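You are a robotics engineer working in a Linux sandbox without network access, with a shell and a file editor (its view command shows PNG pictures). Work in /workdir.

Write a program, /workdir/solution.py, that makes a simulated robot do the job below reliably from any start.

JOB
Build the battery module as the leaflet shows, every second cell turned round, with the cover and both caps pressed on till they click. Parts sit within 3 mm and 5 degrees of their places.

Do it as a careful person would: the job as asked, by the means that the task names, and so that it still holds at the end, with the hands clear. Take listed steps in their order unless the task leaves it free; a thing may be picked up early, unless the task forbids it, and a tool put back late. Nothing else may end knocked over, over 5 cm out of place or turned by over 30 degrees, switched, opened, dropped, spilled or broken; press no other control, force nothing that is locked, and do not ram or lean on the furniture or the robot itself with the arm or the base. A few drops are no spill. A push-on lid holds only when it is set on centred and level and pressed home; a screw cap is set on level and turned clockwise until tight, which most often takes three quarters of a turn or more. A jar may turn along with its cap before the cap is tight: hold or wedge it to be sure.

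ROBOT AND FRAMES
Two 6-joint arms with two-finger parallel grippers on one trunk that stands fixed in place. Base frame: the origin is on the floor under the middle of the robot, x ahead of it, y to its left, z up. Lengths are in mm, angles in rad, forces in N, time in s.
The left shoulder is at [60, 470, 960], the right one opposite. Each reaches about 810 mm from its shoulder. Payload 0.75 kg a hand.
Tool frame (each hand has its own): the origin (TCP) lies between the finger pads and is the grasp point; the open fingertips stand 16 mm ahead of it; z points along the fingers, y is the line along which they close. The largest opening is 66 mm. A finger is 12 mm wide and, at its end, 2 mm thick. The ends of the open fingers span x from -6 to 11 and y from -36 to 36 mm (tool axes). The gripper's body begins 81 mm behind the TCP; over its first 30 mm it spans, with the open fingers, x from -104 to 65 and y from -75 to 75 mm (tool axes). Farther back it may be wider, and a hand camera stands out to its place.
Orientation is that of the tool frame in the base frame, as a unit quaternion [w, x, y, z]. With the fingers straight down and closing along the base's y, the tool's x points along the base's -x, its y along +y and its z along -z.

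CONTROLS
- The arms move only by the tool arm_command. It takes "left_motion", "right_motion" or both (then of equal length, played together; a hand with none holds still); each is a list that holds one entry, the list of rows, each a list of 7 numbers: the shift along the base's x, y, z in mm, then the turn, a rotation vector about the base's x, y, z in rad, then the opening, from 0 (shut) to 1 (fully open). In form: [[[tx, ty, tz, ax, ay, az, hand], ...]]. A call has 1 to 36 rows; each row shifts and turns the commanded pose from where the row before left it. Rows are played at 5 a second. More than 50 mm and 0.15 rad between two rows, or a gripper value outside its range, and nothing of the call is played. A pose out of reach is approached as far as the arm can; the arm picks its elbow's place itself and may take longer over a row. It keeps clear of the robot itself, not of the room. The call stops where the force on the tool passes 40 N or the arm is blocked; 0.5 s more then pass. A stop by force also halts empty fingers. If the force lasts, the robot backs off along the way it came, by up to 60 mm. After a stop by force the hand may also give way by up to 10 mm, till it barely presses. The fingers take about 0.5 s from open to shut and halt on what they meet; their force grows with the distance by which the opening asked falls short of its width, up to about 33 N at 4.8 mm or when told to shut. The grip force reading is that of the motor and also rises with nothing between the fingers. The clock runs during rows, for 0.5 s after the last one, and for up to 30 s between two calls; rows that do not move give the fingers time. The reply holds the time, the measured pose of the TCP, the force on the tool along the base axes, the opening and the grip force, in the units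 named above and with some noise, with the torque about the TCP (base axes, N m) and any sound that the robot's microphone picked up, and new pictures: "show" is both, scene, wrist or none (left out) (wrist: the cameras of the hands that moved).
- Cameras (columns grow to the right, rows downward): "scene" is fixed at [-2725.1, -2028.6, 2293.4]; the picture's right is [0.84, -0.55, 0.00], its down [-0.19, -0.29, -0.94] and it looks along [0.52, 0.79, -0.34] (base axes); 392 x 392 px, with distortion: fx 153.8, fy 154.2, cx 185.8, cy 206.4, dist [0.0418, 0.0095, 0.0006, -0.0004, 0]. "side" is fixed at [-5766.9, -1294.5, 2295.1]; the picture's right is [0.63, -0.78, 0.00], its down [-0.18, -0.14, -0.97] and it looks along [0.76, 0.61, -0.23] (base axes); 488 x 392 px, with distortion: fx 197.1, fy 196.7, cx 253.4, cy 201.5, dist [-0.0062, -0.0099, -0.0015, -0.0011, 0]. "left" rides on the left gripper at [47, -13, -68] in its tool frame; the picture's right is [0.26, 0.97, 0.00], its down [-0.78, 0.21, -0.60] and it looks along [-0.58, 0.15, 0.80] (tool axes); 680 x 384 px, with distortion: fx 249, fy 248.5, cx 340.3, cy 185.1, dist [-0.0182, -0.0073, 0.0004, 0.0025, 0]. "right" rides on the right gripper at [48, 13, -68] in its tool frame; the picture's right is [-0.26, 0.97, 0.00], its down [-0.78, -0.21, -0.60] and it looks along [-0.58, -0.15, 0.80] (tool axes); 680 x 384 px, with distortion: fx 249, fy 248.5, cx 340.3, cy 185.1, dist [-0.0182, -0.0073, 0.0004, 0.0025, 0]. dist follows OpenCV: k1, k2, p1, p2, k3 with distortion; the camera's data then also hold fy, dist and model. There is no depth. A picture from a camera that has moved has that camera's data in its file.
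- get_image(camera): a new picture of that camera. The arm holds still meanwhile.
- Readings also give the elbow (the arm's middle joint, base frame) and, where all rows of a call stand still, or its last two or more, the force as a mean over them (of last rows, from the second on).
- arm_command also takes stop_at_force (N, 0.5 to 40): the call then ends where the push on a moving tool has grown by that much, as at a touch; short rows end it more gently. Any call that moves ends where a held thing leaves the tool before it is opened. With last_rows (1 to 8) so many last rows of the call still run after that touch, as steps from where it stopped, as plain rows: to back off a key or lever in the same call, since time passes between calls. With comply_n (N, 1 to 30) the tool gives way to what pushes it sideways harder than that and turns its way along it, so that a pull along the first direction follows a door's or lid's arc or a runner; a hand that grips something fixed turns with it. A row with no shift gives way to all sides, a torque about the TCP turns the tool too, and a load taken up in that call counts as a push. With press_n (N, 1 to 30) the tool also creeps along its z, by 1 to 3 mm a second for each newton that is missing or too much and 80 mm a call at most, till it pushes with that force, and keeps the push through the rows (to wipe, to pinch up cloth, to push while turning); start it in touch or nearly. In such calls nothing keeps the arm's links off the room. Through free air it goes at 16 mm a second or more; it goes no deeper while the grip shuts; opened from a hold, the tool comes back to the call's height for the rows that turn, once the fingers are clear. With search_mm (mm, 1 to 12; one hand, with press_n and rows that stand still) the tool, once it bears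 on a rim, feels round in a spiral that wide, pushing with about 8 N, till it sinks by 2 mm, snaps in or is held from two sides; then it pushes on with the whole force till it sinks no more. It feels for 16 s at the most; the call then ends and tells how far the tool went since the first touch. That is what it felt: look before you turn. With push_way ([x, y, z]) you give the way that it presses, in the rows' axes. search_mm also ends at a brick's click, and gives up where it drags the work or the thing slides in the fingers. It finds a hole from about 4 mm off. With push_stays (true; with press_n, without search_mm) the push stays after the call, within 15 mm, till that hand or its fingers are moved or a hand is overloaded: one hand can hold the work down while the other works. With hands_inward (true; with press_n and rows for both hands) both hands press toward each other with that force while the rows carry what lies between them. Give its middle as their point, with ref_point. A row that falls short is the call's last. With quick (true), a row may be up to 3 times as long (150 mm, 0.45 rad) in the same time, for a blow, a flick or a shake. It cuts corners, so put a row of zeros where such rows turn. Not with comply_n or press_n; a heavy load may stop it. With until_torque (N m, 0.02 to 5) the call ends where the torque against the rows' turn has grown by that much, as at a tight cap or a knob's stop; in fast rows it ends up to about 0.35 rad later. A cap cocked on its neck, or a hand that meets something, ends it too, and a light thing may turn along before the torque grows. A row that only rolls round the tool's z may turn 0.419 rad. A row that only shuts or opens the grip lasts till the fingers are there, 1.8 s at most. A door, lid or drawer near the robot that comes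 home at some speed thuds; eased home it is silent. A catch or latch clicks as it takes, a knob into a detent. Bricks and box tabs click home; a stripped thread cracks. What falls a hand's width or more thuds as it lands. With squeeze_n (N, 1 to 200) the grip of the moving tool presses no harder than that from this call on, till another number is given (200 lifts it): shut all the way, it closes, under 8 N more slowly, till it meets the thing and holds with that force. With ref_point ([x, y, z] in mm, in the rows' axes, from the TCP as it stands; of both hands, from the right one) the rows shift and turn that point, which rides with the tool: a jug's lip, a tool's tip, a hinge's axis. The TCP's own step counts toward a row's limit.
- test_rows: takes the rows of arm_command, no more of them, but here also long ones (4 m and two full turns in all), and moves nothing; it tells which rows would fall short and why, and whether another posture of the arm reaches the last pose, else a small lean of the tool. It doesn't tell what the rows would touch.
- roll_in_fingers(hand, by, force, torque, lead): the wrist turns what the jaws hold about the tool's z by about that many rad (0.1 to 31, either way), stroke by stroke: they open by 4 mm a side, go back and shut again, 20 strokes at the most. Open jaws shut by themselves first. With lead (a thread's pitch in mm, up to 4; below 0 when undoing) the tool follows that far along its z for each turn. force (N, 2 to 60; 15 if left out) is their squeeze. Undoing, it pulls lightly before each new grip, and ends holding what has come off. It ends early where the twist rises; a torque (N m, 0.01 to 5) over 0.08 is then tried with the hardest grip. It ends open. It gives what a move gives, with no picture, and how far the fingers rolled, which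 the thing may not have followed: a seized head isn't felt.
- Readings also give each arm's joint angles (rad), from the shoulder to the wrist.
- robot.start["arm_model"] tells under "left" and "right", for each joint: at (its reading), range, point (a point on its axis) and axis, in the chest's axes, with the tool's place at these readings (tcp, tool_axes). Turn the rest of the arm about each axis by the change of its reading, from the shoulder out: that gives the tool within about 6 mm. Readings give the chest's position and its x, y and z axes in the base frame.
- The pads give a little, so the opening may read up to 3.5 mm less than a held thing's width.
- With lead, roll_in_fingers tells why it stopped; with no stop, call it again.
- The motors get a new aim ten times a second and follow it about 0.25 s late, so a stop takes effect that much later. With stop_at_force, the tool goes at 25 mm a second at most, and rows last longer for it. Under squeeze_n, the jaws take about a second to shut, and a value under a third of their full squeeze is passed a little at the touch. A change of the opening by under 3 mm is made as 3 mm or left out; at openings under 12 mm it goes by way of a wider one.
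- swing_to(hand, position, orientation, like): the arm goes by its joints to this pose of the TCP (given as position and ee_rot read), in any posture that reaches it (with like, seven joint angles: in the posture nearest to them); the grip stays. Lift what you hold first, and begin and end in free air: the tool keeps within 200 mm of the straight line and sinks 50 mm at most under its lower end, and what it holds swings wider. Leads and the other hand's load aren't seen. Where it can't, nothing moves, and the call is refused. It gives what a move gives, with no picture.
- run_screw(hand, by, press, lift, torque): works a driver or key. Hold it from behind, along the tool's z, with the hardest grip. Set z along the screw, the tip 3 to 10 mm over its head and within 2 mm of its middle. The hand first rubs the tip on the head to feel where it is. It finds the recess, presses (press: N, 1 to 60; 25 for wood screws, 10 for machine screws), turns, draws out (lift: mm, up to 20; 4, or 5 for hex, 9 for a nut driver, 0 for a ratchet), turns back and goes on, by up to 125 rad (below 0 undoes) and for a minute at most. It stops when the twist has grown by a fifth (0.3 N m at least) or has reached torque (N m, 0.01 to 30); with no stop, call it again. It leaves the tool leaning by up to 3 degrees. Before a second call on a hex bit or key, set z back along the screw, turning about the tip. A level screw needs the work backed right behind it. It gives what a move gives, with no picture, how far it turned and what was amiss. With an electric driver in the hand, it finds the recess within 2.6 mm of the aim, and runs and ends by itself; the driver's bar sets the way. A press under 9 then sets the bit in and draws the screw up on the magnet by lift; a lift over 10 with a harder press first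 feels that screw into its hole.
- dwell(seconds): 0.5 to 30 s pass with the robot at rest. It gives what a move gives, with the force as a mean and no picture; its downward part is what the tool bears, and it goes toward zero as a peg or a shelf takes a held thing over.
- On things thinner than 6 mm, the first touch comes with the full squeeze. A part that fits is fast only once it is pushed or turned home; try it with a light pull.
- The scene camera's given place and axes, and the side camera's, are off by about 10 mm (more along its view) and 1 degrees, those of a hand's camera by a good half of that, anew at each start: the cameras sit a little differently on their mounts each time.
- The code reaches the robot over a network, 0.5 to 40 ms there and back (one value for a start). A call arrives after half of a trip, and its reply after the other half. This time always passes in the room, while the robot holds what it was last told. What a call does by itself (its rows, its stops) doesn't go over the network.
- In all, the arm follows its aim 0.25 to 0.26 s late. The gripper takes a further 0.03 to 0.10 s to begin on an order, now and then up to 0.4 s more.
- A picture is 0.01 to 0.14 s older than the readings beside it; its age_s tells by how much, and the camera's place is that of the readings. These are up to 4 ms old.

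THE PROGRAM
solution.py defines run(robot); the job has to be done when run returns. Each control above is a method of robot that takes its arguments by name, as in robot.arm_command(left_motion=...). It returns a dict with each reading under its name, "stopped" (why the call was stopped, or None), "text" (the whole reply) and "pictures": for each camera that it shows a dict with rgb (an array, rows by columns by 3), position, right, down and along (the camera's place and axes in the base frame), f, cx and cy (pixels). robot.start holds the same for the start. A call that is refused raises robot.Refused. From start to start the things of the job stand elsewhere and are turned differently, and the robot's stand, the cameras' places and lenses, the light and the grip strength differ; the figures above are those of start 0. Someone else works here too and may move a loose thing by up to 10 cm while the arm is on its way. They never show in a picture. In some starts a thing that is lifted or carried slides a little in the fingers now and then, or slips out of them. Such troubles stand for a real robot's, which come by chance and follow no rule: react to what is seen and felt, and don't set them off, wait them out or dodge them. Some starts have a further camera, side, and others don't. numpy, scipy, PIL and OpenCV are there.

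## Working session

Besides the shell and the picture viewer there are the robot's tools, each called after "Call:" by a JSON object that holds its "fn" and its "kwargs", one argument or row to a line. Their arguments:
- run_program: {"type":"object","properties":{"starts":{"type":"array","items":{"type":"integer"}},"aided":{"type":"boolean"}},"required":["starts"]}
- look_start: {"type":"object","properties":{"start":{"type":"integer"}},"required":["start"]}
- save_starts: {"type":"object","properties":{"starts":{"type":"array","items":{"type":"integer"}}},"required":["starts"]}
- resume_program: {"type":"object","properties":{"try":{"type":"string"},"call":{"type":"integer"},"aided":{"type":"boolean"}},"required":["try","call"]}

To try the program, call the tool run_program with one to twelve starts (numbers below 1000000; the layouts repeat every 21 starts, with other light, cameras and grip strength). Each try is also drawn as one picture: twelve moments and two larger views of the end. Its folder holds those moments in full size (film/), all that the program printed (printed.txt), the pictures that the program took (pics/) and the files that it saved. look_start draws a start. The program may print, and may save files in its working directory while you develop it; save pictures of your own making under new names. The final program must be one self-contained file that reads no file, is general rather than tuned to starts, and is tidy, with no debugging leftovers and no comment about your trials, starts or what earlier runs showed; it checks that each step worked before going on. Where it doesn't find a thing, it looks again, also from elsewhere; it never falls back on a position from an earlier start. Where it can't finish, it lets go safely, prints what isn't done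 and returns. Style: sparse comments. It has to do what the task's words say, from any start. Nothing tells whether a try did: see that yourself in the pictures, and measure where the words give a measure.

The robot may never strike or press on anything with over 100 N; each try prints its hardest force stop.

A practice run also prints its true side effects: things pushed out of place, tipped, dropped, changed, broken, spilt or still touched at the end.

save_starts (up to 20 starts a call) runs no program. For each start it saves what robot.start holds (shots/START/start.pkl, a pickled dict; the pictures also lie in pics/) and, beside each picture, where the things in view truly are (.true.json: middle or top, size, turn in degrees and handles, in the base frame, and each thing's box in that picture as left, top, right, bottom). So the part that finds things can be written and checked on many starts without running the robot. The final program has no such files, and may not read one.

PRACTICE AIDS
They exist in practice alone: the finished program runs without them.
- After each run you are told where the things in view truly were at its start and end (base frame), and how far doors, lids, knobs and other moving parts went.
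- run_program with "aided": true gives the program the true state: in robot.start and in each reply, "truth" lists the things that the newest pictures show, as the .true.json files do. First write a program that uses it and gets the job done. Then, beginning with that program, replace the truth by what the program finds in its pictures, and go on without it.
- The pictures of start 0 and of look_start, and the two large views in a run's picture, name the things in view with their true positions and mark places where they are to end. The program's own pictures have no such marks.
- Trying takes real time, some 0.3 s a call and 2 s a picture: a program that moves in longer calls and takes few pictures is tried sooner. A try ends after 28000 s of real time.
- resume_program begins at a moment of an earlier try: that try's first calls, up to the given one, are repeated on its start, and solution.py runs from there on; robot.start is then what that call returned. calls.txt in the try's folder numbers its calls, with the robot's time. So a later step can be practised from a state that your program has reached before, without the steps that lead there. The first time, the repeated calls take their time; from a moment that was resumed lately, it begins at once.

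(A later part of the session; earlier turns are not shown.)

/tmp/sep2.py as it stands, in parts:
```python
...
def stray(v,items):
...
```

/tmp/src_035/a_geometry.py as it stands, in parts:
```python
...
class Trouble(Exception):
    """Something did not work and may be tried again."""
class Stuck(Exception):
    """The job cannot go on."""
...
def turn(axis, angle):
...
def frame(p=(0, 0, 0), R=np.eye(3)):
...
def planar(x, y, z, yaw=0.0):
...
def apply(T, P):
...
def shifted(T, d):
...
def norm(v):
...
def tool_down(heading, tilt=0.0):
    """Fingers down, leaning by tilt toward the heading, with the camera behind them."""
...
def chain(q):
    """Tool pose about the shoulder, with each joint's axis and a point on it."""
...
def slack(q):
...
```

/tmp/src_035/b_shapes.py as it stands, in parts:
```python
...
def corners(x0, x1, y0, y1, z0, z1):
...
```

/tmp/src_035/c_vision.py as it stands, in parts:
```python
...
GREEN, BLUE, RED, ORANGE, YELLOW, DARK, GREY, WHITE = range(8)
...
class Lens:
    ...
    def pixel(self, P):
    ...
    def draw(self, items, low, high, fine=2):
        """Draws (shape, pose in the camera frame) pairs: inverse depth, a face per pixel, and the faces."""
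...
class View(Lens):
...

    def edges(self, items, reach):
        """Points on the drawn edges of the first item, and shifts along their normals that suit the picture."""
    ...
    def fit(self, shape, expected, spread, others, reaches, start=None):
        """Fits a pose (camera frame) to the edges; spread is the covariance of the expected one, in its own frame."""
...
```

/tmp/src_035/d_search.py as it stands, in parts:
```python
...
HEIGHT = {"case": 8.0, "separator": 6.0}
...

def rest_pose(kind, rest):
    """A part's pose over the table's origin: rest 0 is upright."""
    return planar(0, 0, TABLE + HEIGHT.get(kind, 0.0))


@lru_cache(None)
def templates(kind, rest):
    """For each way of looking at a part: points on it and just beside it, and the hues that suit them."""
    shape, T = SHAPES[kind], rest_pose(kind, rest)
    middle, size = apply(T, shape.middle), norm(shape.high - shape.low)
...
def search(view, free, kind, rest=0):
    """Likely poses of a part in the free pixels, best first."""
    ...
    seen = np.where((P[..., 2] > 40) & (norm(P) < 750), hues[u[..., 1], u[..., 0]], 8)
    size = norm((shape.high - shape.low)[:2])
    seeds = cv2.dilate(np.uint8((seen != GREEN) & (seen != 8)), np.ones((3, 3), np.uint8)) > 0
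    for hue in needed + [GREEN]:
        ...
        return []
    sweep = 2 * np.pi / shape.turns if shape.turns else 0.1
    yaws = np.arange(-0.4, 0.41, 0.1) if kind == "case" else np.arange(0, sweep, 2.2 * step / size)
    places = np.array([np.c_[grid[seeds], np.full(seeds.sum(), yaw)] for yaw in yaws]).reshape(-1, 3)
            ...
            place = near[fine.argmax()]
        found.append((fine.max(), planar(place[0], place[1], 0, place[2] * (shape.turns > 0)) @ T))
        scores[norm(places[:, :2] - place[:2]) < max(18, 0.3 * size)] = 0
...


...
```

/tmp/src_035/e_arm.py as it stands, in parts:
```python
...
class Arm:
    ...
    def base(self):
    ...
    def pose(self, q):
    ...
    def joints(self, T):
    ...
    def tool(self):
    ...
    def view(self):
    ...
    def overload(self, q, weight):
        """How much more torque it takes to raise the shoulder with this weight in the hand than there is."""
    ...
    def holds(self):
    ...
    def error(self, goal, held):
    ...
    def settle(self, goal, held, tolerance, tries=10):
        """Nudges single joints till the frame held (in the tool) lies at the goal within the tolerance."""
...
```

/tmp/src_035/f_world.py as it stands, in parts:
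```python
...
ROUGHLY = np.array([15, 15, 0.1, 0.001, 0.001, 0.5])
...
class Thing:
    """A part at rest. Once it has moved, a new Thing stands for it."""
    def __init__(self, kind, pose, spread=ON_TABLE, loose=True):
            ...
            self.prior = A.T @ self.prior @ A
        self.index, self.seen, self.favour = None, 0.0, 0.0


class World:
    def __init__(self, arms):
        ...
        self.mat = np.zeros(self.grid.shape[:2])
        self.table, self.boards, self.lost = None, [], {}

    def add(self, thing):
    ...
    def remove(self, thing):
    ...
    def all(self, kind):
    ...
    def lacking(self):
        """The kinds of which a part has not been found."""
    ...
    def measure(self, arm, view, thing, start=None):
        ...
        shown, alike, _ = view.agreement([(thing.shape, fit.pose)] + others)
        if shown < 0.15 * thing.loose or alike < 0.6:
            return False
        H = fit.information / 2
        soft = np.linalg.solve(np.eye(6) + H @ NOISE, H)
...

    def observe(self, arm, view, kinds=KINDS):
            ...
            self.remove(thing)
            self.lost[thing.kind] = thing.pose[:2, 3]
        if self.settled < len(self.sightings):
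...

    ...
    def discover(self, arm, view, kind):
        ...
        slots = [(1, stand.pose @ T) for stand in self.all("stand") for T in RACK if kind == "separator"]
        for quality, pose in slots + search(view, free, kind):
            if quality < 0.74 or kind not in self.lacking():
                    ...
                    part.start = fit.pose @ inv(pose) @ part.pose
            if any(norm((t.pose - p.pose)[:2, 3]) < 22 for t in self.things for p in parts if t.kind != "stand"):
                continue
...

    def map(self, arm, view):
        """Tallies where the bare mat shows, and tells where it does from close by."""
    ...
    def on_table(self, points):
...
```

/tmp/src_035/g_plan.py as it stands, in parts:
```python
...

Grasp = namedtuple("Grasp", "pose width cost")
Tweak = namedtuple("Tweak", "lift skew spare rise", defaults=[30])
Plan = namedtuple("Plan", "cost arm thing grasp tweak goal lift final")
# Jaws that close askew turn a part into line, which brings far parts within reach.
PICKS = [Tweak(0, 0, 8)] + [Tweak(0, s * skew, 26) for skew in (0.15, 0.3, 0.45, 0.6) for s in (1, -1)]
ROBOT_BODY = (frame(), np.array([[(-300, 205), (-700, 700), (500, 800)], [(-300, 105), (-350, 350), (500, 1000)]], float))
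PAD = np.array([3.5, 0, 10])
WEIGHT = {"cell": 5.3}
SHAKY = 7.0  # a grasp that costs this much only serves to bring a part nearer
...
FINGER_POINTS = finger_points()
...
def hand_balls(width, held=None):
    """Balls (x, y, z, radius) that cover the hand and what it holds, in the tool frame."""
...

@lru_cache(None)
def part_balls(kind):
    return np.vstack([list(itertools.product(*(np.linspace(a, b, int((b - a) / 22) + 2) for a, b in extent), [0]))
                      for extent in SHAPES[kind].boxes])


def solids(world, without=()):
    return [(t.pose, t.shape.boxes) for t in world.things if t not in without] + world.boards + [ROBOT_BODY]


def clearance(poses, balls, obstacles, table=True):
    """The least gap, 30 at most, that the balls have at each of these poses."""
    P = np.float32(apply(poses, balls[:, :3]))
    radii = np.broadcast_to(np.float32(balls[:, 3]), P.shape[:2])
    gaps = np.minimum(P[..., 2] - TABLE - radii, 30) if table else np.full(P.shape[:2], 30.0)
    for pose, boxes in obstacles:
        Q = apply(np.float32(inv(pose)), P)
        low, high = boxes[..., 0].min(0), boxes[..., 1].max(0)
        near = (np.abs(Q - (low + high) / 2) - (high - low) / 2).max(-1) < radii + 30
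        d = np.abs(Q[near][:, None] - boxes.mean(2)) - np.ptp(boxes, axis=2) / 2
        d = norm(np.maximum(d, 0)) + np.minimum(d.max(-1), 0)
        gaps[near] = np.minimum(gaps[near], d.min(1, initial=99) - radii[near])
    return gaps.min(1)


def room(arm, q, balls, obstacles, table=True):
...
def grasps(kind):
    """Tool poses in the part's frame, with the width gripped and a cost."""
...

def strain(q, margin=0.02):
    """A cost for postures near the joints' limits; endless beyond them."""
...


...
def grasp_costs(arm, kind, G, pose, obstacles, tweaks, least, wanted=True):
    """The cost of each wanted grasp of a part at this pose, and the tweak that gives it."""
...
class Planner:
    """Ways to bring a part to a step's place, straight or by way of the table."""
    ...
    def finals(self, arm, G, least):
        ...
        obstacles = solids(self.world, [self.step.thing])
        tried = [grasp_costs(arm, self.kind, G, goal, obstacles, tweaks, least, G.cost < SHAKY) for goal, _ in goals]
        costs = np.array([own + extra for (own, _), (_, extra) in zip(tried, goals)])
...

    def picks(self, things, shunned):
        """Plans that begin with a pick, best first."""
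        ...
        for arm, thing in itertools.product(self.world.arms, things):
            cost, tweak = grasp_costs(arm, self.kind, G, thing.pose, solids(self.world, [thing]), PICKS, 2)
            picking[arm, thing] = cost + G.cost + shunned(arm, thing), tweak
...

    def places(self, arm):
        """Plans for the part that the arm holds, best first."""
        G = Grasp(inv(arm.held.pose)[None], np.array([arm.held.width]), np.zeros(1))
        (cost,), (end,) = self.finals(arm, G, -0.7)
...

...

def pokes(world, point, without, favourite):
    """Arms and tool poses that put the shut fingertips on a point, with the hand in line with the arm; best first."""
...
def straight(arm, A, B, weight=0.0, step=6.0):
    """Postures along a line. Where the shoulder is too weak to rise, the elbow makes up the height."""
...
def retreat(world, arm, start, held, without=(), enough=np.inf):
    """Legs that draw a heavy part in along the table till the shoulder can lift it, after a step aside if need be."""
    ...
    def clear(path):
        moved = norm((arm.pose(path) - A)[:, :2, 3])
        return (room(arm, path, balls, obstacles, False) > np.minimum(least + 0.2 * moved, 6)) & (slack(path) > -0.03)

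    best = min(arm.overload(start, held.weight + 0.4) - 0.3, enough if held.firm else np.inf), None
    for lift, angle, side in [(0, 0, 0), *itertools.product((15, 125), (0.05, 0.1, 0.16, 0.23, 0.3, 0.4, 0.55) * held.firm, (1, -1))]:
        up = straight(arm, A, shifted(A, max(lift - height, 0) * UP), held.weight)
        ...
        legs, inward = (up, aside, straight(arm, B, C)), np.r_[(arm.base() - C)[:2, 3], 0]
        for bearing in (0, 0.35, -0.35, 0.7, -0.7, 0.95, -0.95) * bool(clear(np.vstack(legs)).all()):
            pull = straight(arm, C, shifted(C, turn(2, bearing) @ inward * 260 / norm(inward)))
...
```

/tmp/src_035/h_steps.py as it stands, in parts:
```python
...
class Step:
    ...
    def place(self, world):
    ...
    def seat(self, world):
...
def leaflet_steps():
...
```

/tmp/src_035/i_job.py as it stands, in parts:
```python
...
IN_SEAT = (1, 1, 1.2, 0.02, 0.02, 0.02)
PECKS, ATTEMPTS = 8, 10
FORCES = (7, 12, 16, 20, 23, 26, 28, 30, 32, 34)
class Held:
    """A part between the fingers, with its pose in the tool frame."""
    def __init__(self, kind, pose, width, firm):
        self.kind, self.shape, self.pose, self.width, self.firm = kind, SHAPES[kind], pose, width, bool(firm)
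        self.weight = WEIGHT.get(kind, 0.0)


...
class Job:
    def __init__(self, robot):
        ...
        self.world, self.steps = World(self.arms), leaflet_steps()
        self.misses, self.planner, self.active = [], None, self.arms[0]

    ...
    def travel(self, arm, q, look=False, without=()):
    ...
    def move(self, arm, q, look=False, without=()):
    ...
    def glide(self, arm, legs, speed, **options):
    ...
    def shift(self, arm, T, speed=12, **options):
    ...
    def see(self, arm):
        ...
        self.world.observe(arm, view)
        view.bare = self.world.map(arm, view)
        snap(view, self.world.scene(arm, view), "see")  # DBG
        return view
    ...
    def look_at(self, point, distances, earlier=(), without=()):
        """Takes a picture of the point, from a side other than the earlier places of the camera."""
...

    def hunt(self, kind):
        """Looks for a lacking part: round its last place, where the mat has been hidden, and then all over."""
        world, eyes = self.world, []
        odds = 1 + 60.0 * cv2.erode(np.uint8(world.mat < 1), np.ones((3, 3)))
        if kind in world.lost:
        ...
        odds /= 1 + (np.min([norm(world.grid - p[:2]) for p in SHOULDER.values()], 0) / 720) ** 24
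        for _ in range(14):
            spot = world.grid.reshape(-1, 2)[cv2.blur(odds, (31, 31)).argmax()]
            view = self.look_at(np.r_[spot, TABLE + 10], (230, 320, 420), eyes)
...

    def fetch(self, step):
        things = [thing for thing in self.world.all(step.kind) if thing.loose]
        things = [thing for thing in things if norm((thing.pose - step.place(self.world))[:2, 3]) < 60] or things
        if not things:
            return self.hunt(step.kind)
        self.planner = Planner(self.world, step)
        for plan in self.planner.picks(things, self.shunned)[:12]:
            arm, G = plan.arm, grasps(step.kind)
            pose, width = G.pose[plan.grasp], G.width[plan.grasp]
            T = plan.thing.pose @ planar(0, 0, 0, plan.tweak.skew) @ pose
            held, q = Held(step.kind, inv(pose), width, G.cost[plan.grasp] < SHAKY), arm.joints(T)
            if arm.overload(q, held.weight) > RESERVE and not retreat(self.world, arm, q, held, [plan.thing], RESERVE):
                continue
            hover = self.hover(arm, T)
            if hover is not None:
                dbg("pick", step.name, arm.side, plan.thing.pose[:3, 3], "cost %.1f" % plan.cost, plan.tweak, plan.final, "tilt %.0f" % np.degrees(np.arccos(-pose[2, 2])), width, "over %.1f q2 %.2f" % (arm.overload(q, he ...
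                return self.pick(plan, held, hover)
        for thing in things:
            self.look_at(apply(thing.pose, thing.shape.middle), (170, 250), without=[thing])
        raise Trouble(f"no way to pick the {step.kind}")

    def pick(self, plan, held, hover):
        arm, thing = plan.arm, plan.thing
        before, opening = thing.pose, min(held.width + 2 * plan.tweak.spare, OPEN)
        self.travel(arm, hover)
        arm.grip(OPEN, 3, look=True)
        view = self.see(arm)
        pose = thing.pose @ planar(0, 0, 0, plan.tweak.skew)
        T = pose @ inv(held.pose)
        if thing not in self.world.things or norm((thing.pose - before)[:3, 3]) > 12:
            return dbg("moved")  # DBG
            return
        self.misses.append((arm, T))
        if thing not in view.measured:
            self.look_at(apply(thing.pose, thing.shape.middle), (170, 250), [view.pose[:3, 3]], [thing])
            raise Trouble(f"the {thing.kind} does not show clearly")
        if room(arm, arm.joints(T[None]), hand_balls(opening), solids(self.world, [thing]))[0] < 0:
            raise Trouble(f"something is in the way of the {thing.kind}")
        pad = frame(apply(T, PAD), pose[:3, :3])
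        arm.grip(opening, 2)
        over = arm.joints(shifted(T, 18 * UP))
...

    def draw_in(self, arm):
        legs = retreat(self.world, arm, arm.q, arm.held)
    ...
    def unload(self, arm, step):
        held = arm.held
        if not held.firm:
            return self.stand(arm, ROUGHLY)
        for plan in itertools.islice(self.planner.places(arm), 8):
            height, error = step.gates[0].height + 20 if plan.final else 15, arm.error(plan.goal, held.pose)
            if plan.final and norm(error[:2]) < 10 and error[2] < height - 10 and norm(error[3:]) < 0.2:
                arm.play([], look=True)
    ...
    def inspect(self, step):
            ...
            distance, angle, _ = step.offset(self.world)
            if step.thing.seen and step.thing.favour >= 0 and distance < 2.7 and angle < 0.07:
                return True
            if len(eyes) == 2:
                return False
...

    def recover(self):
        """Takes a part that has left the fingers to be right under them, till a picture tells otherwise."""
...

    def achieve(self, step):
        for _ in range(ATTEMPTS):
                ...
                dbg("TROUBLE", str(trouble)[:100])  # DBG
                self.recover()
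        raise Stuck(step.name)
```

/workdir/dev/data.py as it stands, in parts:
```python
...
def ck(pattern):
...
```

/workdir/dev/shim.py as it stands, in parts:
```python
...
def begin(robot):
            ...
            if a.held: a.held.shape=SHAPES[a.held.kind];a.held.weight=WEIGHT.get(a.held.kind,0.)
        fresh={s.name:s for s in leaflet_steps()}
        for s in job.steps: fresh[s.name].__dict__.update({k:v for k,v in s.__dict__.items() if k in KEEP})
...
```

```bash
cd /workdir; cat > /tmp/arc.py <<'E'
import sys;sys.path.insert(0,'/workdir/dev')
from shim import *
from data import ck
job=ck('035_start71/ck/0148*');G=grasps('cell')
use=np.flatnonzero(G.width<7)
def lying(x,y,yaw,phi): # phi=pi/2 flat
    return planar(x,y,TABLE,yaw)@frame((0,-14,0))@frame(R=turn(0,phi))@frame((0,14,0))
phis=np.linspace(np.pi/2,0,10)
balls=hand_balls(14)
for give in (0,0.5,1.0,1.57):
  print('give',give)
  for r in (350,430,500,560,620,680):
    out=''
    for yaw in np.arange(12)*np.pi/6:
        arm=job.arms[0];best=np.inf
        # middle of the lying cell at radius r straight ahead; top end points along yaw-90deg
        d=np.array([np.sin(yaw),-np.cos(yaw)]);p=np.array([60+r,470])-d*(14+47)
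        P=np.array([lying(*p,yaw,f) for f in phis])
        piv=np.array([frame((0,0,106))@frame(R=turn(0,give*(1-f/phis[0])))@frame((0,0,-106)) for f in phis])
        T=(P@piv)[:,None]@G.pose[use];q=arm.joints(T)
        c=(strain(q)+np.where(arm.overload(q,2.7)>0.5,np.inf,0)).max(0)+np.where(np.abs(np.diff(q,axis=0)).max((0,2))<0.7,0,np.inf)
        ok=np.flatnonzero(np.isfinite(c))
        if len(ok):
            g=clearance(T[0,ok],balls,[]);rel=(piv[-1]@G.pose[use][ok])[:,2,2]<-0.3
            c=c[ok][(g>1.5)&rel]
            best=c.min(initial=np.inf)
        out+=' %4.1f'%best
    print(r,out)
print('top dir (deg from outward):',[(int(np.degrees(y))-90) for y in np.arange(12)*np.pi/6])
E
python3 /tmp/arc.py
```

```text
give 0
350   0.0  0.0  0.1  0.3  0.1  0.0  0.0  0.1  0.2  0.7  0.2  0.1
430   0.0  0.1  0.5  0.8  0.5  0.1  0.0  0.1  inf  inf  inf  0.1
500   0.1  0.2  inf  inf  inf  0.2  0.1  4.0  inf  inf  inf  4.3
560   0.1  2.6  inf  inf  inf  2.6  0.1  inf  inf  inf  inf  inf
620   0.1  inf  inf  inf  inf  inf  0.1  inf  inf  inf  inf  inf
680   inf  inf  inf  inf  inf  inf  inf  inf  inf  inf  inf  inf
give 0.5
350   0.0  0.0  0.0  0.1  0.0  0.0  0.0  0.0  0.1  0.2  0.1  0.0
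430   0.0  0.0  0.2  0.3  0.2  0.0  0.0  0.0  0.2  0.5  0.2  0.0
500   0.0  0.1  2.5  inf  2.5  0.1  0.0  0.1  0.9  3.8  0.9  0.1
560   0.1  0.7  inf  inf  inf  0.7  0.1  0.7  inf  inf  inf  0.7
620   0.1  2.7  inf  inf  inf  2.7  0.1  inf  inf  inf  inf  inf
680   1.4  inf  inf  inf  inf  inf  1.3  inf  inf  inf  inf  inf
give 1.0
350   0.0  0.0  0.0  0.0  0.0  0.0  0.0  0.0  0.0  0.1  0.0  0.0
430   0.0  0.0  0.0  0.1  0.0  0.0  0.0  0.0  0.1  0.1  0.1  0.0
500   0.0  0.0  0.6  inf  0.7  0.0  0.0  0.0  0.2  0.4  0.2  0.0
560   0.1  0.4  inf  inf  inf  0.4  0.1  0.1  0.4  0.6  0.4  0.1
620   0.1  2.7  inf  inf  inf  2.7  0.1  0.4  inf  inf  inf  0.4
680   0.6  inf  inf  inf  inf  inf  0.6  inf  inf  inf  inf  inf
give 1.57
350   0.0  0.0  0.0  0.0  0.0  0.0  0.0  0.0  0.0  0.1  0.0  0.0
430   0.0  0.0  0.0  0.1  0.0  0.0  0.0  0.0  0.0  0.1  0.0  0.0
500   0.0  0.0  0.6  inf  0.7  0.0  0.0  0.0  0.0  0.1  0.0  0.0
560   0.0  0.1  inf  inf  inf  0.1  0.0  0.0  0.0  0.1  0.0  0.0
620   0.1  2.7  inf  inf  inf  2.7  0.1  0.1  0.3  0.3  0.3  0.1
680   0.5  inf  inf  inf  inf  inf  0.5  0.2  inf  inf  inf  0.2
top dir (deg from outward): [-90, -61, -31, 0, 29, 60, 90, 120, 149, 180, 210, 240]
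```

```bash
cd /workdir; cat > /tmp/e2.py <<'E'
import sys;sys.path.insert(0,'/workdir/dev')
from ed import *
# ---- robot's deck
sub('g_plan.py','[[(-300, 205), (-700, 700), (500, 800)], [(-300, 105), (-350, 350), (500, 1000)]]','[[(-300, 200), (-700, 700), (500, 832)]]')
# ---- rests
between('d_search.py','def rest_pose','@lru_cache','''def rest_pose(kind, rest):
    """A part's pose over the table's origin: rest 0 is upright, the others have fallen over."""
    if not rest:
        return planar(0, 0, TABLE + HEIGHT.get(kind, 0.0))
    shape, R = SHAPES[kind], turn(*FALLS[kind][rest - 1])
    return frame(np.r_[-(R @ shape.middle)[:2], TABLE - (shape.vertices @ R[2]).min()], R)


''')
sub('d_search.py','AREA = ','''# The axes and angles by which a part can fall over.
FALLS = {"cell": [(0, np.pi / 2), (1, np.pi / 2)], "separator": [(0, np.pi / 2)], "link": [(0, np.pi / 2)],
         "red cap": [(1, np.pi / 2), (1, 0.82)], "black cap": [(1, np.pi / 2), (1, 0.82)]}
AREA = ''')
sub('d_search.py','''    size = norm((shape.high - shape.low)[:2])
''','''    size = norm(np.ptp(apply(T, shape.vertices), axis=0)[:2])
''')
sub('d_search.py','''    sweep = 2 * np.pi / shape.turns if shape.turns else 0.1
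''','''    turns = 1 if rest else shape.turns
    sweep = 2 * np.pi / turns if turns else 0.1
''')
sub('d_search.py','place[2] * (shape.turns > 0))','place[2] * (turns > 0))')
sub('f_world.py','''        for quality, pose in slots + search(view, free, kind):''','''        rests = range(1 + len(FALLS.get(kind, ())) * (kind in self.fallen))
        for quality, pose in slots + sorted((f for rest in rests for f in search(view, free, kind, rest)), key=lambda f: -f[0]):''')
sub('f_world.py','self.table, self.boards, self.lost = None, [], {}','self.table, self.boards, self.lost, self.fallen = None, [], {}, set()')
sub('f_world.py','''            if any(norm((t.pose - p.pose)[:2, 3]) < 22 for t in self.things''','''            if any(norm((t.middle() - p.middle())[:2]) < 22 for t in self.things''')
sub('f_world.py','''        self.index, self.seen, self.favour = None, 0.0, 0.0
''','''        self.index, self.seen, self.favour, self.stray = None, 0.0, 0.0, False

    def middle(self):
        return apply(self.pose, self.shape.middle)
''')
sub('f_world.py','self.lost[thing.kind] = thing.pose[:2, 3]','self.lost[thing.kind] = thing.middle()[:2]')
sub('f_world.py','''        if shown < 0.15 * thing.loose or alike < 0.6:
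            return False
''','''        if thing.kind == "separator" and not thing.loose:  # only its thin top shows
            thing.stray |= view.stray(fit.pose, others) > 25
            alike += 0.4 * (fit.match > 0.75)
        if shown < 0.15 * thing.loose or alike < 0.6:
            return False
''')
sub('c_vision.py','''    def edges(self, items, reach):''','''    def stray(self, T, others):
        """The area, in square mm, of the yellow that shows over a seated separator and should not."""
        region = np.zeros(self.free.shape, np.uint8)
        cv2.fillConvexPoly(region, cv2.convexHull(np.int32(self.pixel(apply(T, corners(-65, 65, -2, 2, 70, 125))))), 1)
        _, index, faces = self.draw([(SHAPES["separator"], T)] + others, (0, 0), self.size, 1)
        drawn = cv2.dilate(np.uint8(faces[index, 1] == PAINTS.index("yellow")), np.ones((5, 5), np.uint8))
        return ((self.hues == YELLOW) & self.free & (region > drawn)).sum() * (norm(apply(T, 85 * UP)) / self.focal[0]) ** 2

    def edges(self, items, reach):''')
# ---- planner
sub('g_plan.py','[Tweak(0, s * skew, 26) for skew in (0.15, 0.3, 0.45, 0.6) for s in (1, -1)]','[Tweak(0, s * skew, spare) for skew in (0.15, 0.3, 0.45, 0.6) for s in (1, -1) for spare in (26, 9)]')
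between('g_plan.py','    for lift, angle, side in [(0, 0, 0)','        for bearing in (0, 0.35','''    for lift, angle, side in [(0, 0, 0), *itertools.product((15, 30, 60), (0.05, 0.1, 0.16, 0.23, 0.3, 0.4, 0.55) * held.firm, (1, -1))]:
        up = straight(arm, A, shifted(A, max(lift - height, 0) * UP), held.weight)
        aside = np.linspace(up[-1], up[-1] + side * angle * np.eye(6)[0], 30)
        B = arm.pose(up[0] + aside[-1] - up[-1])
        C = shifted(B, (0.5 - height) * UP)
        legs, inward = (up, aside, np.vstack([up[::-1] + aside[-1] - up[-1], straight(arm, B, C)])), np.r_[(arm.base() - C)[:2, 3], 0]
''')
sub('g_plan.py','''        return (room(arm, path, balls, obstacles, False) > np.minimum(least + 0.2 * moved, 6)) & (slack(path) > -0.03)''','''        gaps = room(arm, path, balls, obstacles, False) - np.minimum(least + 0.2 * moved, 6)
        return (gaps > 0) & (slack(path) > -0.03) & (path[:, 2] > min(0.65, start[2] - 0.02))''')
E
python3 /tmp/e2.py; python3 dev/build.py; cat dev/t_plan.py
```

```text
from data import *
from lay import layout
import glob,re
def full_layout(s):
    L={(t['name'],tuple(t['centre'])):t for t in layout(s) if t['name'] in KIND}
    for f in glob.glob(f'/workdir/runs/009_start{s}/log.pkl'):
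        for h,r in pickle.load(open(f,'rb'))[1]:
            for t in r['truth']:
                if t['name'] in KIND: L[(t['name'],tuple(t['centre']))]=t
    return [tpose(t) for t in L.values()]
class FakeArm(Arm):
    def __init__(s,side):
        s.side=side;s.errors=np.zeros(18);s.held=None;s.strength=STRENGTH;s.q=s.joints(frame((310,np.sign(SHOULDER[side][1])*500,1030),tool_down(0)))
def fake_world(s):
    W=World([FakeArm(h) for h in SHOULDER])
    for k,T in full_layout(s): W.add(Thing(k,T,loose=k!='case'))
    c=W.all('case')[0].pose[:3,3];g=W.grid
    W.mat=np.where((g[...,0]>c[0]-325)&(g[...,1]<560)&(g[...,1]>-700),2.,-2);W.mat[(g[...,0]>c[0]+200)&(np.abs(g[...,1]-c[1])<210)&(g[...,0]<990)]=-2;W.chart()
    return W
if __name__=='__main__':
  N=int(sys.argv[1])
  for s in map(int,sys.argv[2:]):
    W=fake_world(s);out=[];t0=time.time()
    for step in leaflet_steps()[:N]:
        o=''
        for rep in range(4):
            things=[t for t in W.all(step.kind) if t.loose]
            if not things: o='none';break
            P=Planner(W,step).picks(things,lambda a,t:0);G=grasps(step.kind);ok=False;why=''
            for n,p in enumerate(P[:12]):
                g=G.pose[p.grasp];a=p.arm;h=Held(step.kind,inv(g),G.width[p.grasp],G.cost[p.grasp]<SHAKY)
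                qa=a.joints(p.thing.pose@planar(0,0,0,p.tweak.skew)@g);d='';q2=qa[2]
                if a.overload(qa,h.weight)>RESERVE or not h.firm:
                    L=retreat(W,a,qa,h,[p.thing],RESERVE)
                    if not L: why+='R';continue
                    qa=L[3][-1];d='{%d%s%s q%.2f}'%(6*len(L[3]),' o%.1f'%a.overload(qa,5.3) if a.overload(qa,5.3) else '',' a%.2f'%(L[1][-1]-L[1][0])[0] if np.ptp(L[1][:,0]) else '',q2)
                goal=p.goal
                if not h.firm: goal=shifted(a.pose(qa)@h.pose,-3*UP);ok=True;break
                qa=straight(a,a.pose(qa),shifted(a.pose(qa),40*UP),h.weight)[-1]
                qb=postures(a,shifted(p.goal@g,(step.gates[0].height+20 if p.final else 15)*UP)[None])[0]
                if route(W,a,qa,qb,h,h.width,[p.thing]) is not None: ok=True;break
                why+='T'
            if not ok: o+=f'FAIL{len(P)}{why}';W.remove(things[0]);break
            o+=f"{a.side[0]}{np.degrees(np.arccos(-g[2,2])):.0f}{'f' if g[2,0]>1e-3 else ''}{'' if h.firm else 'P'}{'*'*n}{'~%.0f'%np.degrees(p.tweak.skew) if p.tweak.skew else ''}{d}"+('' if p.final else '>')
            W.remove(p.thing)
            if p.final: o+=f'/{p.cost:.0f}'+(f'q{qb[2]:.2f}' if qb[2]<.9 else '');break
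            W.add(Thing(step.kind,goal))
        step.thing=W.add(Thing(step.kind,step.place(W),loose=False));out.append(o)
    print(s,W.all('case')[0].pose[:2,3].astype(int),'  '.join(out),f'{time.time()-t0:.0f}s',flush=True)
```

```bash
cd /workdir; cat > /tmp/e3.py <<'E'
import sys;sys.path.insert(0,'/workdir/dev')
from ed import *
between('g_plan.py','@lru_cache(None)\ndef grasps','def strain','''@lru_cache(None)
def grasps(kind):
    """Tool poses in the part's frame, with the width gripped and a cost."""
    across, along = (0, np.pi), (np.pi / 2, -np.pi / 2)
    round_about = np.arange(12) * np.pi / 6
    cap = [Grip(round_about, 24, 10)]
    grips = {"cell": [Grip(across, 28, 83), Grip([0], 28, 83, 1.2, -12), Grip([np.pi], 28, 83, 1.2, 12)]
             + [Grip(round_about, 6.4, 100, SHAKY, x, tilts=range(0, 105, 5)) for x in (POST, -POST)],
             "separator": [Grip(across, 3, 81), Grip(along, 24, 80, 5, ahead=-0.7)],
             "link": [Grip(across, 18.2, 5), Grip(along, 16.2, 8, 0.2), Grip(along, 16.2, 6, 2, ahead=4)],
             "cover": [Grip(along, 14, 37), Grip(across, 56, 37, 0.5)], "red cap": cap, "black cap": cap}[kind]
    found, tips = [], FINGER_POINTS[:6] * (1, 0, 1)
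    for grip in grips:
        for heading, tilt, flip in itertools.product(grip.headings, np.radians(grip.tilts), (0, np.pi)):
            R, forward = tool_down(heading, tilt) @ turn(2, flip), turn(2, heading)[:, 0]
            p = (grip.x, 0, 0) - R @ PAD
            p[2] = grip.height - (tips @ R[2]).min()
            if grip.ahead is not None:
                p += forward * (grip.ahead - ((tips @ R.T + p) @ forward).max())
            found.append((frame(p, R), grip.width, grip.cost + (tilt / 0.8) ** 2))
    return Grasp(*map(np.array, zip(*found)))


''')
sub('g_plan.py','Tweak = namedtuple','''# A family of grasps: the fingertips reach down to a height, with the pads over x or the tips so far ahead of the middle.
Grip = namedtuple("Grip", "headings width height cost x ahead tilts", defaults=[0, 0, None, range(0, 80, 5)])
Tweak = namedtuple''')
sub('g_plan.py','solids(self.world, [thing]), PICKS, 2)','solids(self.world, [thing]), PICKS[:None if thing.upright() else 1], 2)')
sub('f_world.py','''    def middle(self):''','''    def upright(self):
        return self.pose[2, 2] > 0.8

    def middle(self):''')
sub('g_plan.py','def pokes(','''def tipped(pose, shares):
    """A fallen part's poses as it is tipped upright about its edge on the table."""
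    edge = frame(np.r_[pose[:2, 3], TABLE])
    R = Rotation.from_rotvec(np.outer(shares, np.cross(pose[:3, 2], UP)) * np.pi / 2).as_matrix()
    return edge @ frame(R=R) @ inv(edge) @ pose


def raisings(world, thing, shunned):
    """Plans that tip a fallen cell upright, or drag it to where that can be done, with its poses on the way; best first."""
    G, obstacles, weight = grasps(thing.kind), solids(world, [thing]), WEIGHT[thing.kind] / 2
    arc, middle, found = tipped(thing.pose, np.linspace(0, 1, 13)), thing.middle() * (1, 1, 0), []
    for arm in world.arms:
        costs = grasp_costs(arm, thing.kind, G, thing.pose, obstacles, [Tweak(0, 0, 6, 10)], 2)[0] + shunned(arm, thing)
        costs += (G.width < 10) + 3 * np.abs((thing.pose @ G.pose)[:, 2, 1])
        use, inward = np.argsort(costs)[:40], (arm.base()[:3, 3] - middle) * (1, 1, 0)
        for pull, side, yaw in itertools.product((0, 50, 100, 150), (0, 60, -60), np.arange(-3, 4) * 0.4):
            d = (pull * inward + side * np.cross(UP, inward)) / norm(inward)
            drag = np.array([planar(*middle + s * d, s * yaw) @ frame(-middle) for s in np.linspace(0, 1, 9)])
            path = np.concatenate([arc[:1], drag @ arc[1], drag[-1] @ arc])
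            q = arm.joints(path[:, None] @ G.pose[use])
            total = costs[use] + (strain(q) + 3 * arm.overload(q, weight)).max(0) + 0.025 * norm(d) + 3 * abs(yaw)
            total[np.abs(np.diff(q, axis=0)).max((0, 2)) > 0.5] = np.inf
            found += [(total[k], arm, use[k], path, norm(d) + abs(yaw) > 0) for k in np.argsort(total)[:3] if np.isfinite(total[k])]
    for cost, arm, i, path, dragged in sorted(found, key=lambda f: f[0])[:300]:
        if (room(arm, arm.joints(path @ G.pose[i]), hand_balls(G.width[i] + 12), obstacles).min() > 2
                and clearance(path, part_balls(thing.kind), obstacles, False).min() > min(clearance(path[:1], part_balls(thing.kind), obstacles, False)[0] - 2, 5)
                and world.on_table(path[:, :2, 3]).all()):
            yield Plan(cost, arm, thing, i, Tweak(0, 0, 6), path[:11] if dragged else arc, 0, False)


def pokes(''')
between('i_job.py','    def hunt(self, kind):','''        odds = 1 + 60.0''','''    def hunt(self, kind):
        """Looks for a lacking part: round its last place, where the mat has been hidden, and then all over."""
        world, eyes = self.world, []
''')
sub('i_job.py','''        for _ in range(14):
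            spot =''','''        for look in range(14):
            if look == 3:
                world.fallen.add(kind)
            spot =''')
between('i_job.py','    def fetch(self, step):','    def draw_in(self, arm):','''    def fetch(self, step):
        things = [thing for thing in self.world.all(step.kind) if thing.loose]
        things = [thing for thing in things if norm((thing.pose - step.place(self.world))[:2, 3]) < 60] or things
        if not things or step.kind in self.world.fallen and step.kind in self.world.lacking():
            return self.hunt(step.kind)
        self.planner, G = Planner(self.world, step), grasps(step.kind)
        lying = [thing for thing in things if thing.kind in WEIGHT and not thing.upright()]
        plans = itertools.chain(self.planner.picks([thing for thing in things if thing not in lying], self.shunned)[:12],
                                *(itertools.islice(raisings(self.world, thing, self.shunned), 12) for thing in lying))
        for plan in plans:
            arm, pose = plan.arm, G.pose[plan.grasp]
            T = plan.thing.pose @ planar(0, 0, 0, plan.tweak.skew) @ pose
            held, q = Held(step.kind, inv(pose), G.width[plan.grasp], G.cost[plan.grasp] < SHAKY or G.width[plan.grasp] > 10), arm.joints(T)
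            if plan.thing in lying:
                held.weight /= 2
            elif arm.overload(q, held.weight) > RESERVE and not retreat(self.world, arm, q, held, [plan.thing], RESERVE):
                continue
            hover = self.hover(arm, T)
            if hover is None:
                continue
            dbg("pick", step.name, arm.side, plan.thing.pose[:3, 3], "cost %.1f" % plan.cost, plan.tweak[1:3], plan.final, "tilt %.0f" % np.degrees(np.arccos(-T[2, 2])), held.width, "over %.1f q2 %.2f" % (arm.overload(q, held.weight), q[2]), "" if plan.thing.upright() else "LYING")  # DBG
            expected = plan.thing.pose
            if self.grasp(plan, held, hover):
                if plan.thing in lying:
                    self.tip(arm, plan.thing.pose @ inv(expected) @ plan.goal)
                else:
                    self.lift(arm, plan.tweak.skew)
                self.misses.pop()
            return
        for thing in things:
            self.look_at(thing.middle(), (170, 250), self.eyes, [thing])
        raise Trouble(f"no way to pick the {step.kind}")

    def grasp(self, plan, held, hover):
        """Closes the fingers on a part, unless a close look shows it to be elsewhere."""
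        arm, thing = plan.arm, plan.thing
        before, opening = thing.pose, min(held.width + 2 * plan.tweak.spare, OPEN)
        self.travel(arm, hover)
        arm.grip(OPEN, 3, look=True)
        view = self.see(arm)
        pose = thing.pose @ planar(0, 0, 0, plan.tweak.skew)
        T = pose @ inv(held.pose)
        if thing not in self.world.things or norm((thing.pose - before)[:3, 3]) > 12:
            dbg("moved")  # DBG
            return False
        self.misses.append((arm, T))
        if thing not in view.measured:
            self.look_at(thing.middle(), (170, 250), self.eyes, [thing])
            if thing not in self.world.things or len(self.misses) < 2:
                raise Trouble(f"the {thing.kind} does not show clearly")
        if room(arm, arm.joints(T[None]), hand_balls(opening), solids(self.world, [thing]))[0] < 0:
            raise Trouble(f"something is in the way of the {thing.kind}")
        pad = frame(apply(T, PAD), turn(2, np.arctan2(T[1, 1], T[0, 1])))
        arm.grip(opening, 2)
        over = arm.joints(shifted(T, 18 * UP))
        leg = straight(arm, arm.tool(), arm.pose(over))
        if room(arm, leg, hand_balls(arm.width), solids(self.world)).min() > 3:
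            self.glide(arm, [leg], 14, learn=0.3)
        else:
            self.move(arm, over)
        arm.settle(shifted(pad, 18 * UP), inv(T) @ pad, (2.5, 2.5, 3, 0.03, 0.03, 0.03), 3)
        self.shift(arm, T, 8)
        arm.settle(pad, inv(T) @ pad, (1.5, 1.5, 1.2, 0.03, 0.03, 0.03), 5)
        if thing.middle()[2] < TABLE + 3:
            arm.dip(4)
        dbg("at pick", arm.error(pad, inv(T) @ pad))  # DBG
        arm.grip(0, 6)
        dbg("width", arm.width, arm.error(pad, inv(T) @ pad))  # DBG
        if not max(held.width - 4.5, 0.6) < arm.width < held.width + 9:
            arm.grip(max(opening, arm.width + 8))
            self.world.fallen.add(thing.kind)
            raise Trouble(f"missed the {thing.kind}")
        held.pose = inv(arm.tool()) @ pose
        held.pose[1, 3] -= apply(held.pose @ inv(pose), pad[:3, 3])[1]
        self.world.remove(thing)
        arm.held, held.width = held, max(held.width, arm.width)
        return True

    def lift(self, arm, skew):
        held = arm.held
        if arm.overload(arm.q, held.weight) > 0.3 or not held.firm:
            self.draw_in(arm)
        if held.firm:
            self.shift(arm, shifted(arm.tool(), 40 * UP), 10, look=True)
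            self.check_grip(arm, 1, [held.pose @ planar(0, 0, 0, -share * skew) for share in (1, 0.5) if skew])

    def tip(self, arm, poses):
        """Leads a fallen part through these poses, with its edge on the table, and lets go."""
        try:
            self.glide(arm, [arm.joints(poses @ inv(arm.held.pose))], 10)
            dbg("tipped", arm.error(poses[-1], arm.held.pose))  # DBG
            self.world.add(Thing(arm.held.kind, poses[-1], ROUGHLY))
        finally:
            self.world.lost[arm.held.kind] = (arm.tool() @ arm.held.pose)[:2, 3]
            self.release(arm, 8)
        self.shift(arm, shifted(arm.tool(), 35 * UP))

''')
sub('i_job.py','''        self.misses, self.planner, self.active = [], None, self.arms[0]''','''        self.misses, self.eyes, self.planner, self.active = [], [], None, self.arms[0]''')
sub('i_job.py','''        view.bare = self.world.map(arm, view)
''','''        view.bare, self.eyes = self.world.map(arm, view), self.eyes[-3:] + [view.pose[:3, 3]]
''')
sub('i_job.py','''        self.weight = WEIGHT.get(kind, 0.0)
''','''        self.weight, self.setbacks = WEIGHT.get(kind, 0.0), 0
''')
sub('i_job.py','''        for plan in itertools.islice(self.planner.places(arm), 8):''','''        skip = held.setbacks // 2
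        for plan in itertools.chain(itertools.islice(self.planner.places(arm), skip, 12), itertools.islice(self.planner.places(arm), skip)):''')
sub('i_job.py','''        held = arm.held
        self.check_grip(arm)
        self.shift(arm, shifted(place, 5 * UP)''','''        held = arm.held
        try:
            self.check_grip(arm)
        except Trouble:
            self.world.fallen.add(held.kind)
        self.shift(arm, shifted(place, 5 * UP)''')
between('i_job.py','    def recover(self):','    def achieve','''    def recover(self, step):
        """Notes a setback, and where a part has left the fingers."""
        for arm in self.arms:
            held = arm.held
            if held and arm.holds():
                held.setbacks += 1
            elif held:
                T, arm.held = arm.tool() @ held.pose, None
                self.world.fallen.add(held.kind)
                self.world.lost[held.kind] = T[:2, 3]
                if norm((T - step.place(self.world))[:2, 3]) < 15:
                    self.expect(step, step.seat(self.world))
                dbg("DROPPED", held.kind, T[:3, 3])  # DBG

''')
sub('i_job.py','self.recover()','self.recover(step)')
sub('i_job.py','PECKS, ATTEMPTS = 8, 10','PECKS, ATTEMPTS = 8, 20')
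sub('i_job.py','''            if step.thing.seen and step.thing.favour >= 0 and''','''            if step.thing.seen and not step.thing.stray and step.thing.favour >= 0 and''')
sub('i_job.py','if len(eyes) == 2:','if len(eyes) == 3:')
sub('i_job.py','''            if thing not in self.world.things or len(self.misses) < 2:
                raise Trouble(f"the {thing.kind} does not show clearly")''','''            raise Trouble(f"the {thing.kind} does not show clearly")''')
sub('i_job.py','G.cost[plan.grasp] < SHAKY or G.width[plan.grasp] > 10)','G.firm[plan.grasp])')
sub('g_plan.py','Grasp = namedtuple("Grasp", "pose width cost")','Grasp = namedtuple("Grasp", "pose width cost firm")')
sub('g_plan.py','grip.cost + (tilt / 0.8) ** 2))','grip.cost + (tilt / 0.8) ** 2, grip.cost < SHAKY))')
sub('g_plan.py','least, G.cost < SHAKY)','least, G.firm)')
sub('g_plan.py','np.array([arm.held.width]), np.zeros(1))','np.array([arm.held.width]), np.zeros(1), np.ones(1, bool))')
sub('g_plan.py','costs += (G.width < 10) + 3','costs += ~G.firm + 3')
sub('/workdir/dev/shim.py',"        fresh={s.name","        job.__dict__.setdefault('eyes',[]);job.world.__dict__.setdefault('fallen',set())\n        for a in job.arms: a.held and a.held.__dict__.setdefault('setbacks',0)\n        for t in job.world.things: t.__dict__.setdefault('stray',False)\n        fresh={s.name")
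E
python3 /tmp/e3.py; python3 dev/build.py
cat > dev/fake.py <<'E'
"""offline kinematic dry run of the whole job from a run's first checkpoint: fake.py mode seeds run..  (mode: plain, move, lie)"""
import sys;sys.path.insert(0,'/workdir/dev')
from shim import *
import shim
from data import ck
OUT=[];CUR={}
def dbg(*a):
    if a[0]=='pick': OUT.append(f"{a[2][0]}{a[7][5:]}"+('~%.1f'%a[5][0] if a[5][0] else '')+('' if a[6] else '>')+('P' if a[8]==6.4 else '')+a[10][:1])
    if a[0]=='draw in': OUT.append('{%s}'%a[2][6:].replace('0.00','')) 
    if a[0]=='TROUBLE': OUT.append('!'+a[1][:22])
    if os.environ.get('V'): print(*map(fmt,a))
main.dbg=dbg;main.snap=main.checkpoint=lambda *a:None;main.true=lambda s:''
def follow(s,path,learn=0,rest=0,look=False,dragging=False):
    path=np.array(path);P=np.vstack([s.q,path])
    if path[:,2].min()<0.58 and CUR.get('warn')!='q':OUT.append('[q2 %.2f]'%path[:,2].min());CUR['warn']='q'
    over=s.overload(P[1:],s.weight())*(np.diff(P[:,1])<-1e-3)
    if not dragging and over.max()>1.6: OUT.append('[over %.1f]'%over.max())
    g=room(s,path,hand_balls(s.width,None),solids(CUR['job'].world,CUR.get('skip',[]))).min()
    if g<-4: OUT.append('[hit %.0f]'%g)
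    s.q=np.minimum(path[-1],HIGH);CUR['calls']+=1;return True
def grip(s,width,rows=4,look=False):
    s.width=min(width,66) if width else CUR.pop('w',0);return True
class V: pass
def see(s,arm):
    v=V();v.measured=set(s.world.things);v.pose=arm.tool()@arm.mount;v.bare=np.zeros(s.world.mat.shape,bool);return v
_g=Job.grasp
def grasp(s,plan,held,hover): CUR['w']=held.width;return _g(s,plan,held,hover)
def lean(s,q,tip,f): s.snaps+=1;s.q=q;return True
_d=Arm.dip
def dip(s,d):
    if s.width==0: return True
    return _d(s,d)
_p=Job.press
def press(s,step,forces): CUR['skip']=[step.thing];_p(s,step,forces[:1]);s.expect(step,step.seat(s.world));return True
Arm.follow,Arm.grip,Arm.play,Arm.lean,Arm.dip=follow,grip,lambda s,*a,**k:True,lean,dip
Job.see,Job.check_grip,Job.inspect,Job.grasp,Job.press=see,lambda *a,**k:None,lambda *a:True,grasp,press
def nohunt(s,kind): raise Stuck('lacking '+kind)
Job.hunt=nohunt
def load(run):
    job=pickle.load(open(sorted(glob.glob(f'/workdir/runs/{run}/ck/*'))[0],'rb'))[1];job.steps=leaflet_steps();job.eyes=[];job.world.fallen=set()
    last=ck(run+'/ck/*')
    for t in job.world.things: t.shape=SHAPES[t.kind];t.stray=False
    for k in job.world.lacking():
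        for t in last.world.past+last.world.things:
            if t.kind==k and t.loose and k in job.world.lacking() and t.seen>0.3 and all(norm((t.pose-u.pose)[:2,3])>25 for u in job.world.things): job.world.add(Thing(k,t.pose))
    return job
def disturb(job,mode,rng):
    w=job.world;c=[t for t in w.things if t.loose and t.kind not in('stand','separator')] if mode=='move' else w.all(mode[4:] or 'cell')
    t=c[rng.integers(len(c))];w.remove(t)
    for _ in range(500):
        a=rng.uniform(0,7);d=rng.uniform(40,100)*np.array([np.cos(a),np.sin(a),0]);P=shifted(t.pose,d)
        if mode!='move':
            yaw=np.arctan2(t.pose[1,0],t.pose[0,0])+rng.normal(0,.3 if t.kind=='cell' else 2)+np.pi*rng.integers(2)
            P=planar(*(t.pose[:2,3]+d[:2]*(1 if t.kind!='separator' else 1.6)),0,yaw)@rest_pose(t.kind,1+rng.integers(len(FALLS[t.kind]))*(t.kind!='cell' or rng.random()<.3))
        if clearance(P[None],part_balls(t.kind),solids(w),False)[0]>12 and w.on_table(apply(P,t.shape.vertices)[:,:2]).all() and min(norm(P[:2,3]-p[:2]) for p in SHOULDER.values())<720: break
    w.add(Thing(t.kind,P));return t.kind,P[:2,3].astype(int)
if __name__=='__main__':
  mode,seeds=sys.argv[1],range(*map(int,sys.argv[2].split(':')))
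  for run in sys.argv[3:]:
    for seed in seeds:
        job=load(glob.glob(f'/workdir/runs/*_start{run}')[0].split('/')[-1]);CUR.update(job=job,calls=0,warn=None);OUT.clear();t0=time.time();what=''
        if mode!='plain': what=disturb(job,mode,np.random.default_rng(seed*1000+int(run)))
        res='ok'
        try:
            for step in job.steps:
                if what and job.steps.index(step)>max(i for i,s in enumerate(job.steps) if s.kind==what[0]): break
                if what and step.kind!=what[0]:
                    c=[t for t in job.world.all(step.kind) if t.loose]
                    if c: job.world.remove(c[0])
                    job.expect(step,step.place(job.world));continue
                job.achieve(step);OUT.append('|')
        except Stuck as e: res='STUCK '+str(e)
        o=' '.join(k if n==1 else f'{k}x{n}' for k,n in ((k,len(list(g))) for k,g in itertools.groupby(OUT))).replace(' |',',')
        if res!='ok' or '!' in o or '[' in o or not os.environ.get('Q'): print(run,'L%d'%(int(run)%21),seed,*what,res,o[:230],'%.0fs'%(time.time()-t0),flush=True)
E
cd dev; (python3 fake.py plain 0:1 42 43 44 45 46 48 49 52 > /tmp/o1 2>&1 &  python3 fake.py plain 0:1 68 71 72 74 75 76 77 > /tmp/o2 2>&1; wait); cat /tmp/o1 /tmp/o2
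```

```text
42 L0 0 ok r50, l0> r35, l25> {} r45, l45> {} r30, r45, r40, r30, r45, r35, r30, r55~-0.3> r35, l45, l0> r15, 64s
43 L1 0 ok r50 {}, l0> r35, l25> {} r40, l30> {} r30, r45, r35, r25, r45, r30, r40, r50~-0.5> r35, l45, l0> r15, 80s
44 L2 0 ok l25, r25 [q2 0.56], l30, l50~-0.1> {} r30 {}, r50, r35, r30, r45, r30, r25, r25, l10, l30, 60s
45 L3 0 ok l10> r50, l20> {} r35, l35> {} r40, r45>P {} r35~0.6 {-0.05}, r55, r30, r25, r50, r30, r20, r55~-0.1, l45, l0> r15, 76s
46 L4 0 ok r40, r50~-0.1 {}, l0> r30, l40> {} r20, r35, r25, r20, r35, r25, r35, r30~0.3 [q2 0.54], l40, l55, 55s
48 L6 0 ok l55, r50 {} {0.05}, l0> r45, l50> {} r30, r55, r30, r25, r40, r35, r45~0.5, r25> r40, l30, l45, 60s
49 L7 0 ok r30 {}, r25 {-0.05}, l0> r5, l25> {} r0, r0, r0, r0, r5, r5, r10, r0, l50, l25> r0, 69s
52 L10 0 STUCK cell 1 l65 !no room to draw the cex20 76s
68 L5 0 ok r55, l0> r35, l5> r45, l35> {} r30, r50, r30, r25, r45, r35, r30, r40, l45, l0> r15, 78s
71 L8 0 ok l55, r30 r35, l30> {} r45, l35> {} r25, r45, r30, r25, r45, r30, r25, r30, l30, l50, 63s
72 L9 0 ok r35, l0> r25, l30> {} r30, l60~0.1> {} r25, r30, r25, r20, r40, r25, r45~-0.6, r30, l55, l0> r5, 63s
74 L11 0 ok r35 {}, r30 {}, l0> r35 {}, l55> {} r20, r35, r25, r20, r35, r25, r20, r40, l55, l10> r5, 63s
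75 L12 0 ok l50, r35, l10> r45, l30~0.1> {} r25, r55, r30, r30, r40, r40, r25, r30, l30, l45, 61s
76 L13 0 ok r25, l5> r10, l0> r20, l35> {} r0, r20, r15, r5, r25, r10, r25, r10, l30, l45, 67s
77 L14 0 ok r5, r25 {}, l5> r5, r45 {}, r0, r0, r0, r10, r15, r20, r0, l0> r0, l0> r0, 64s
```

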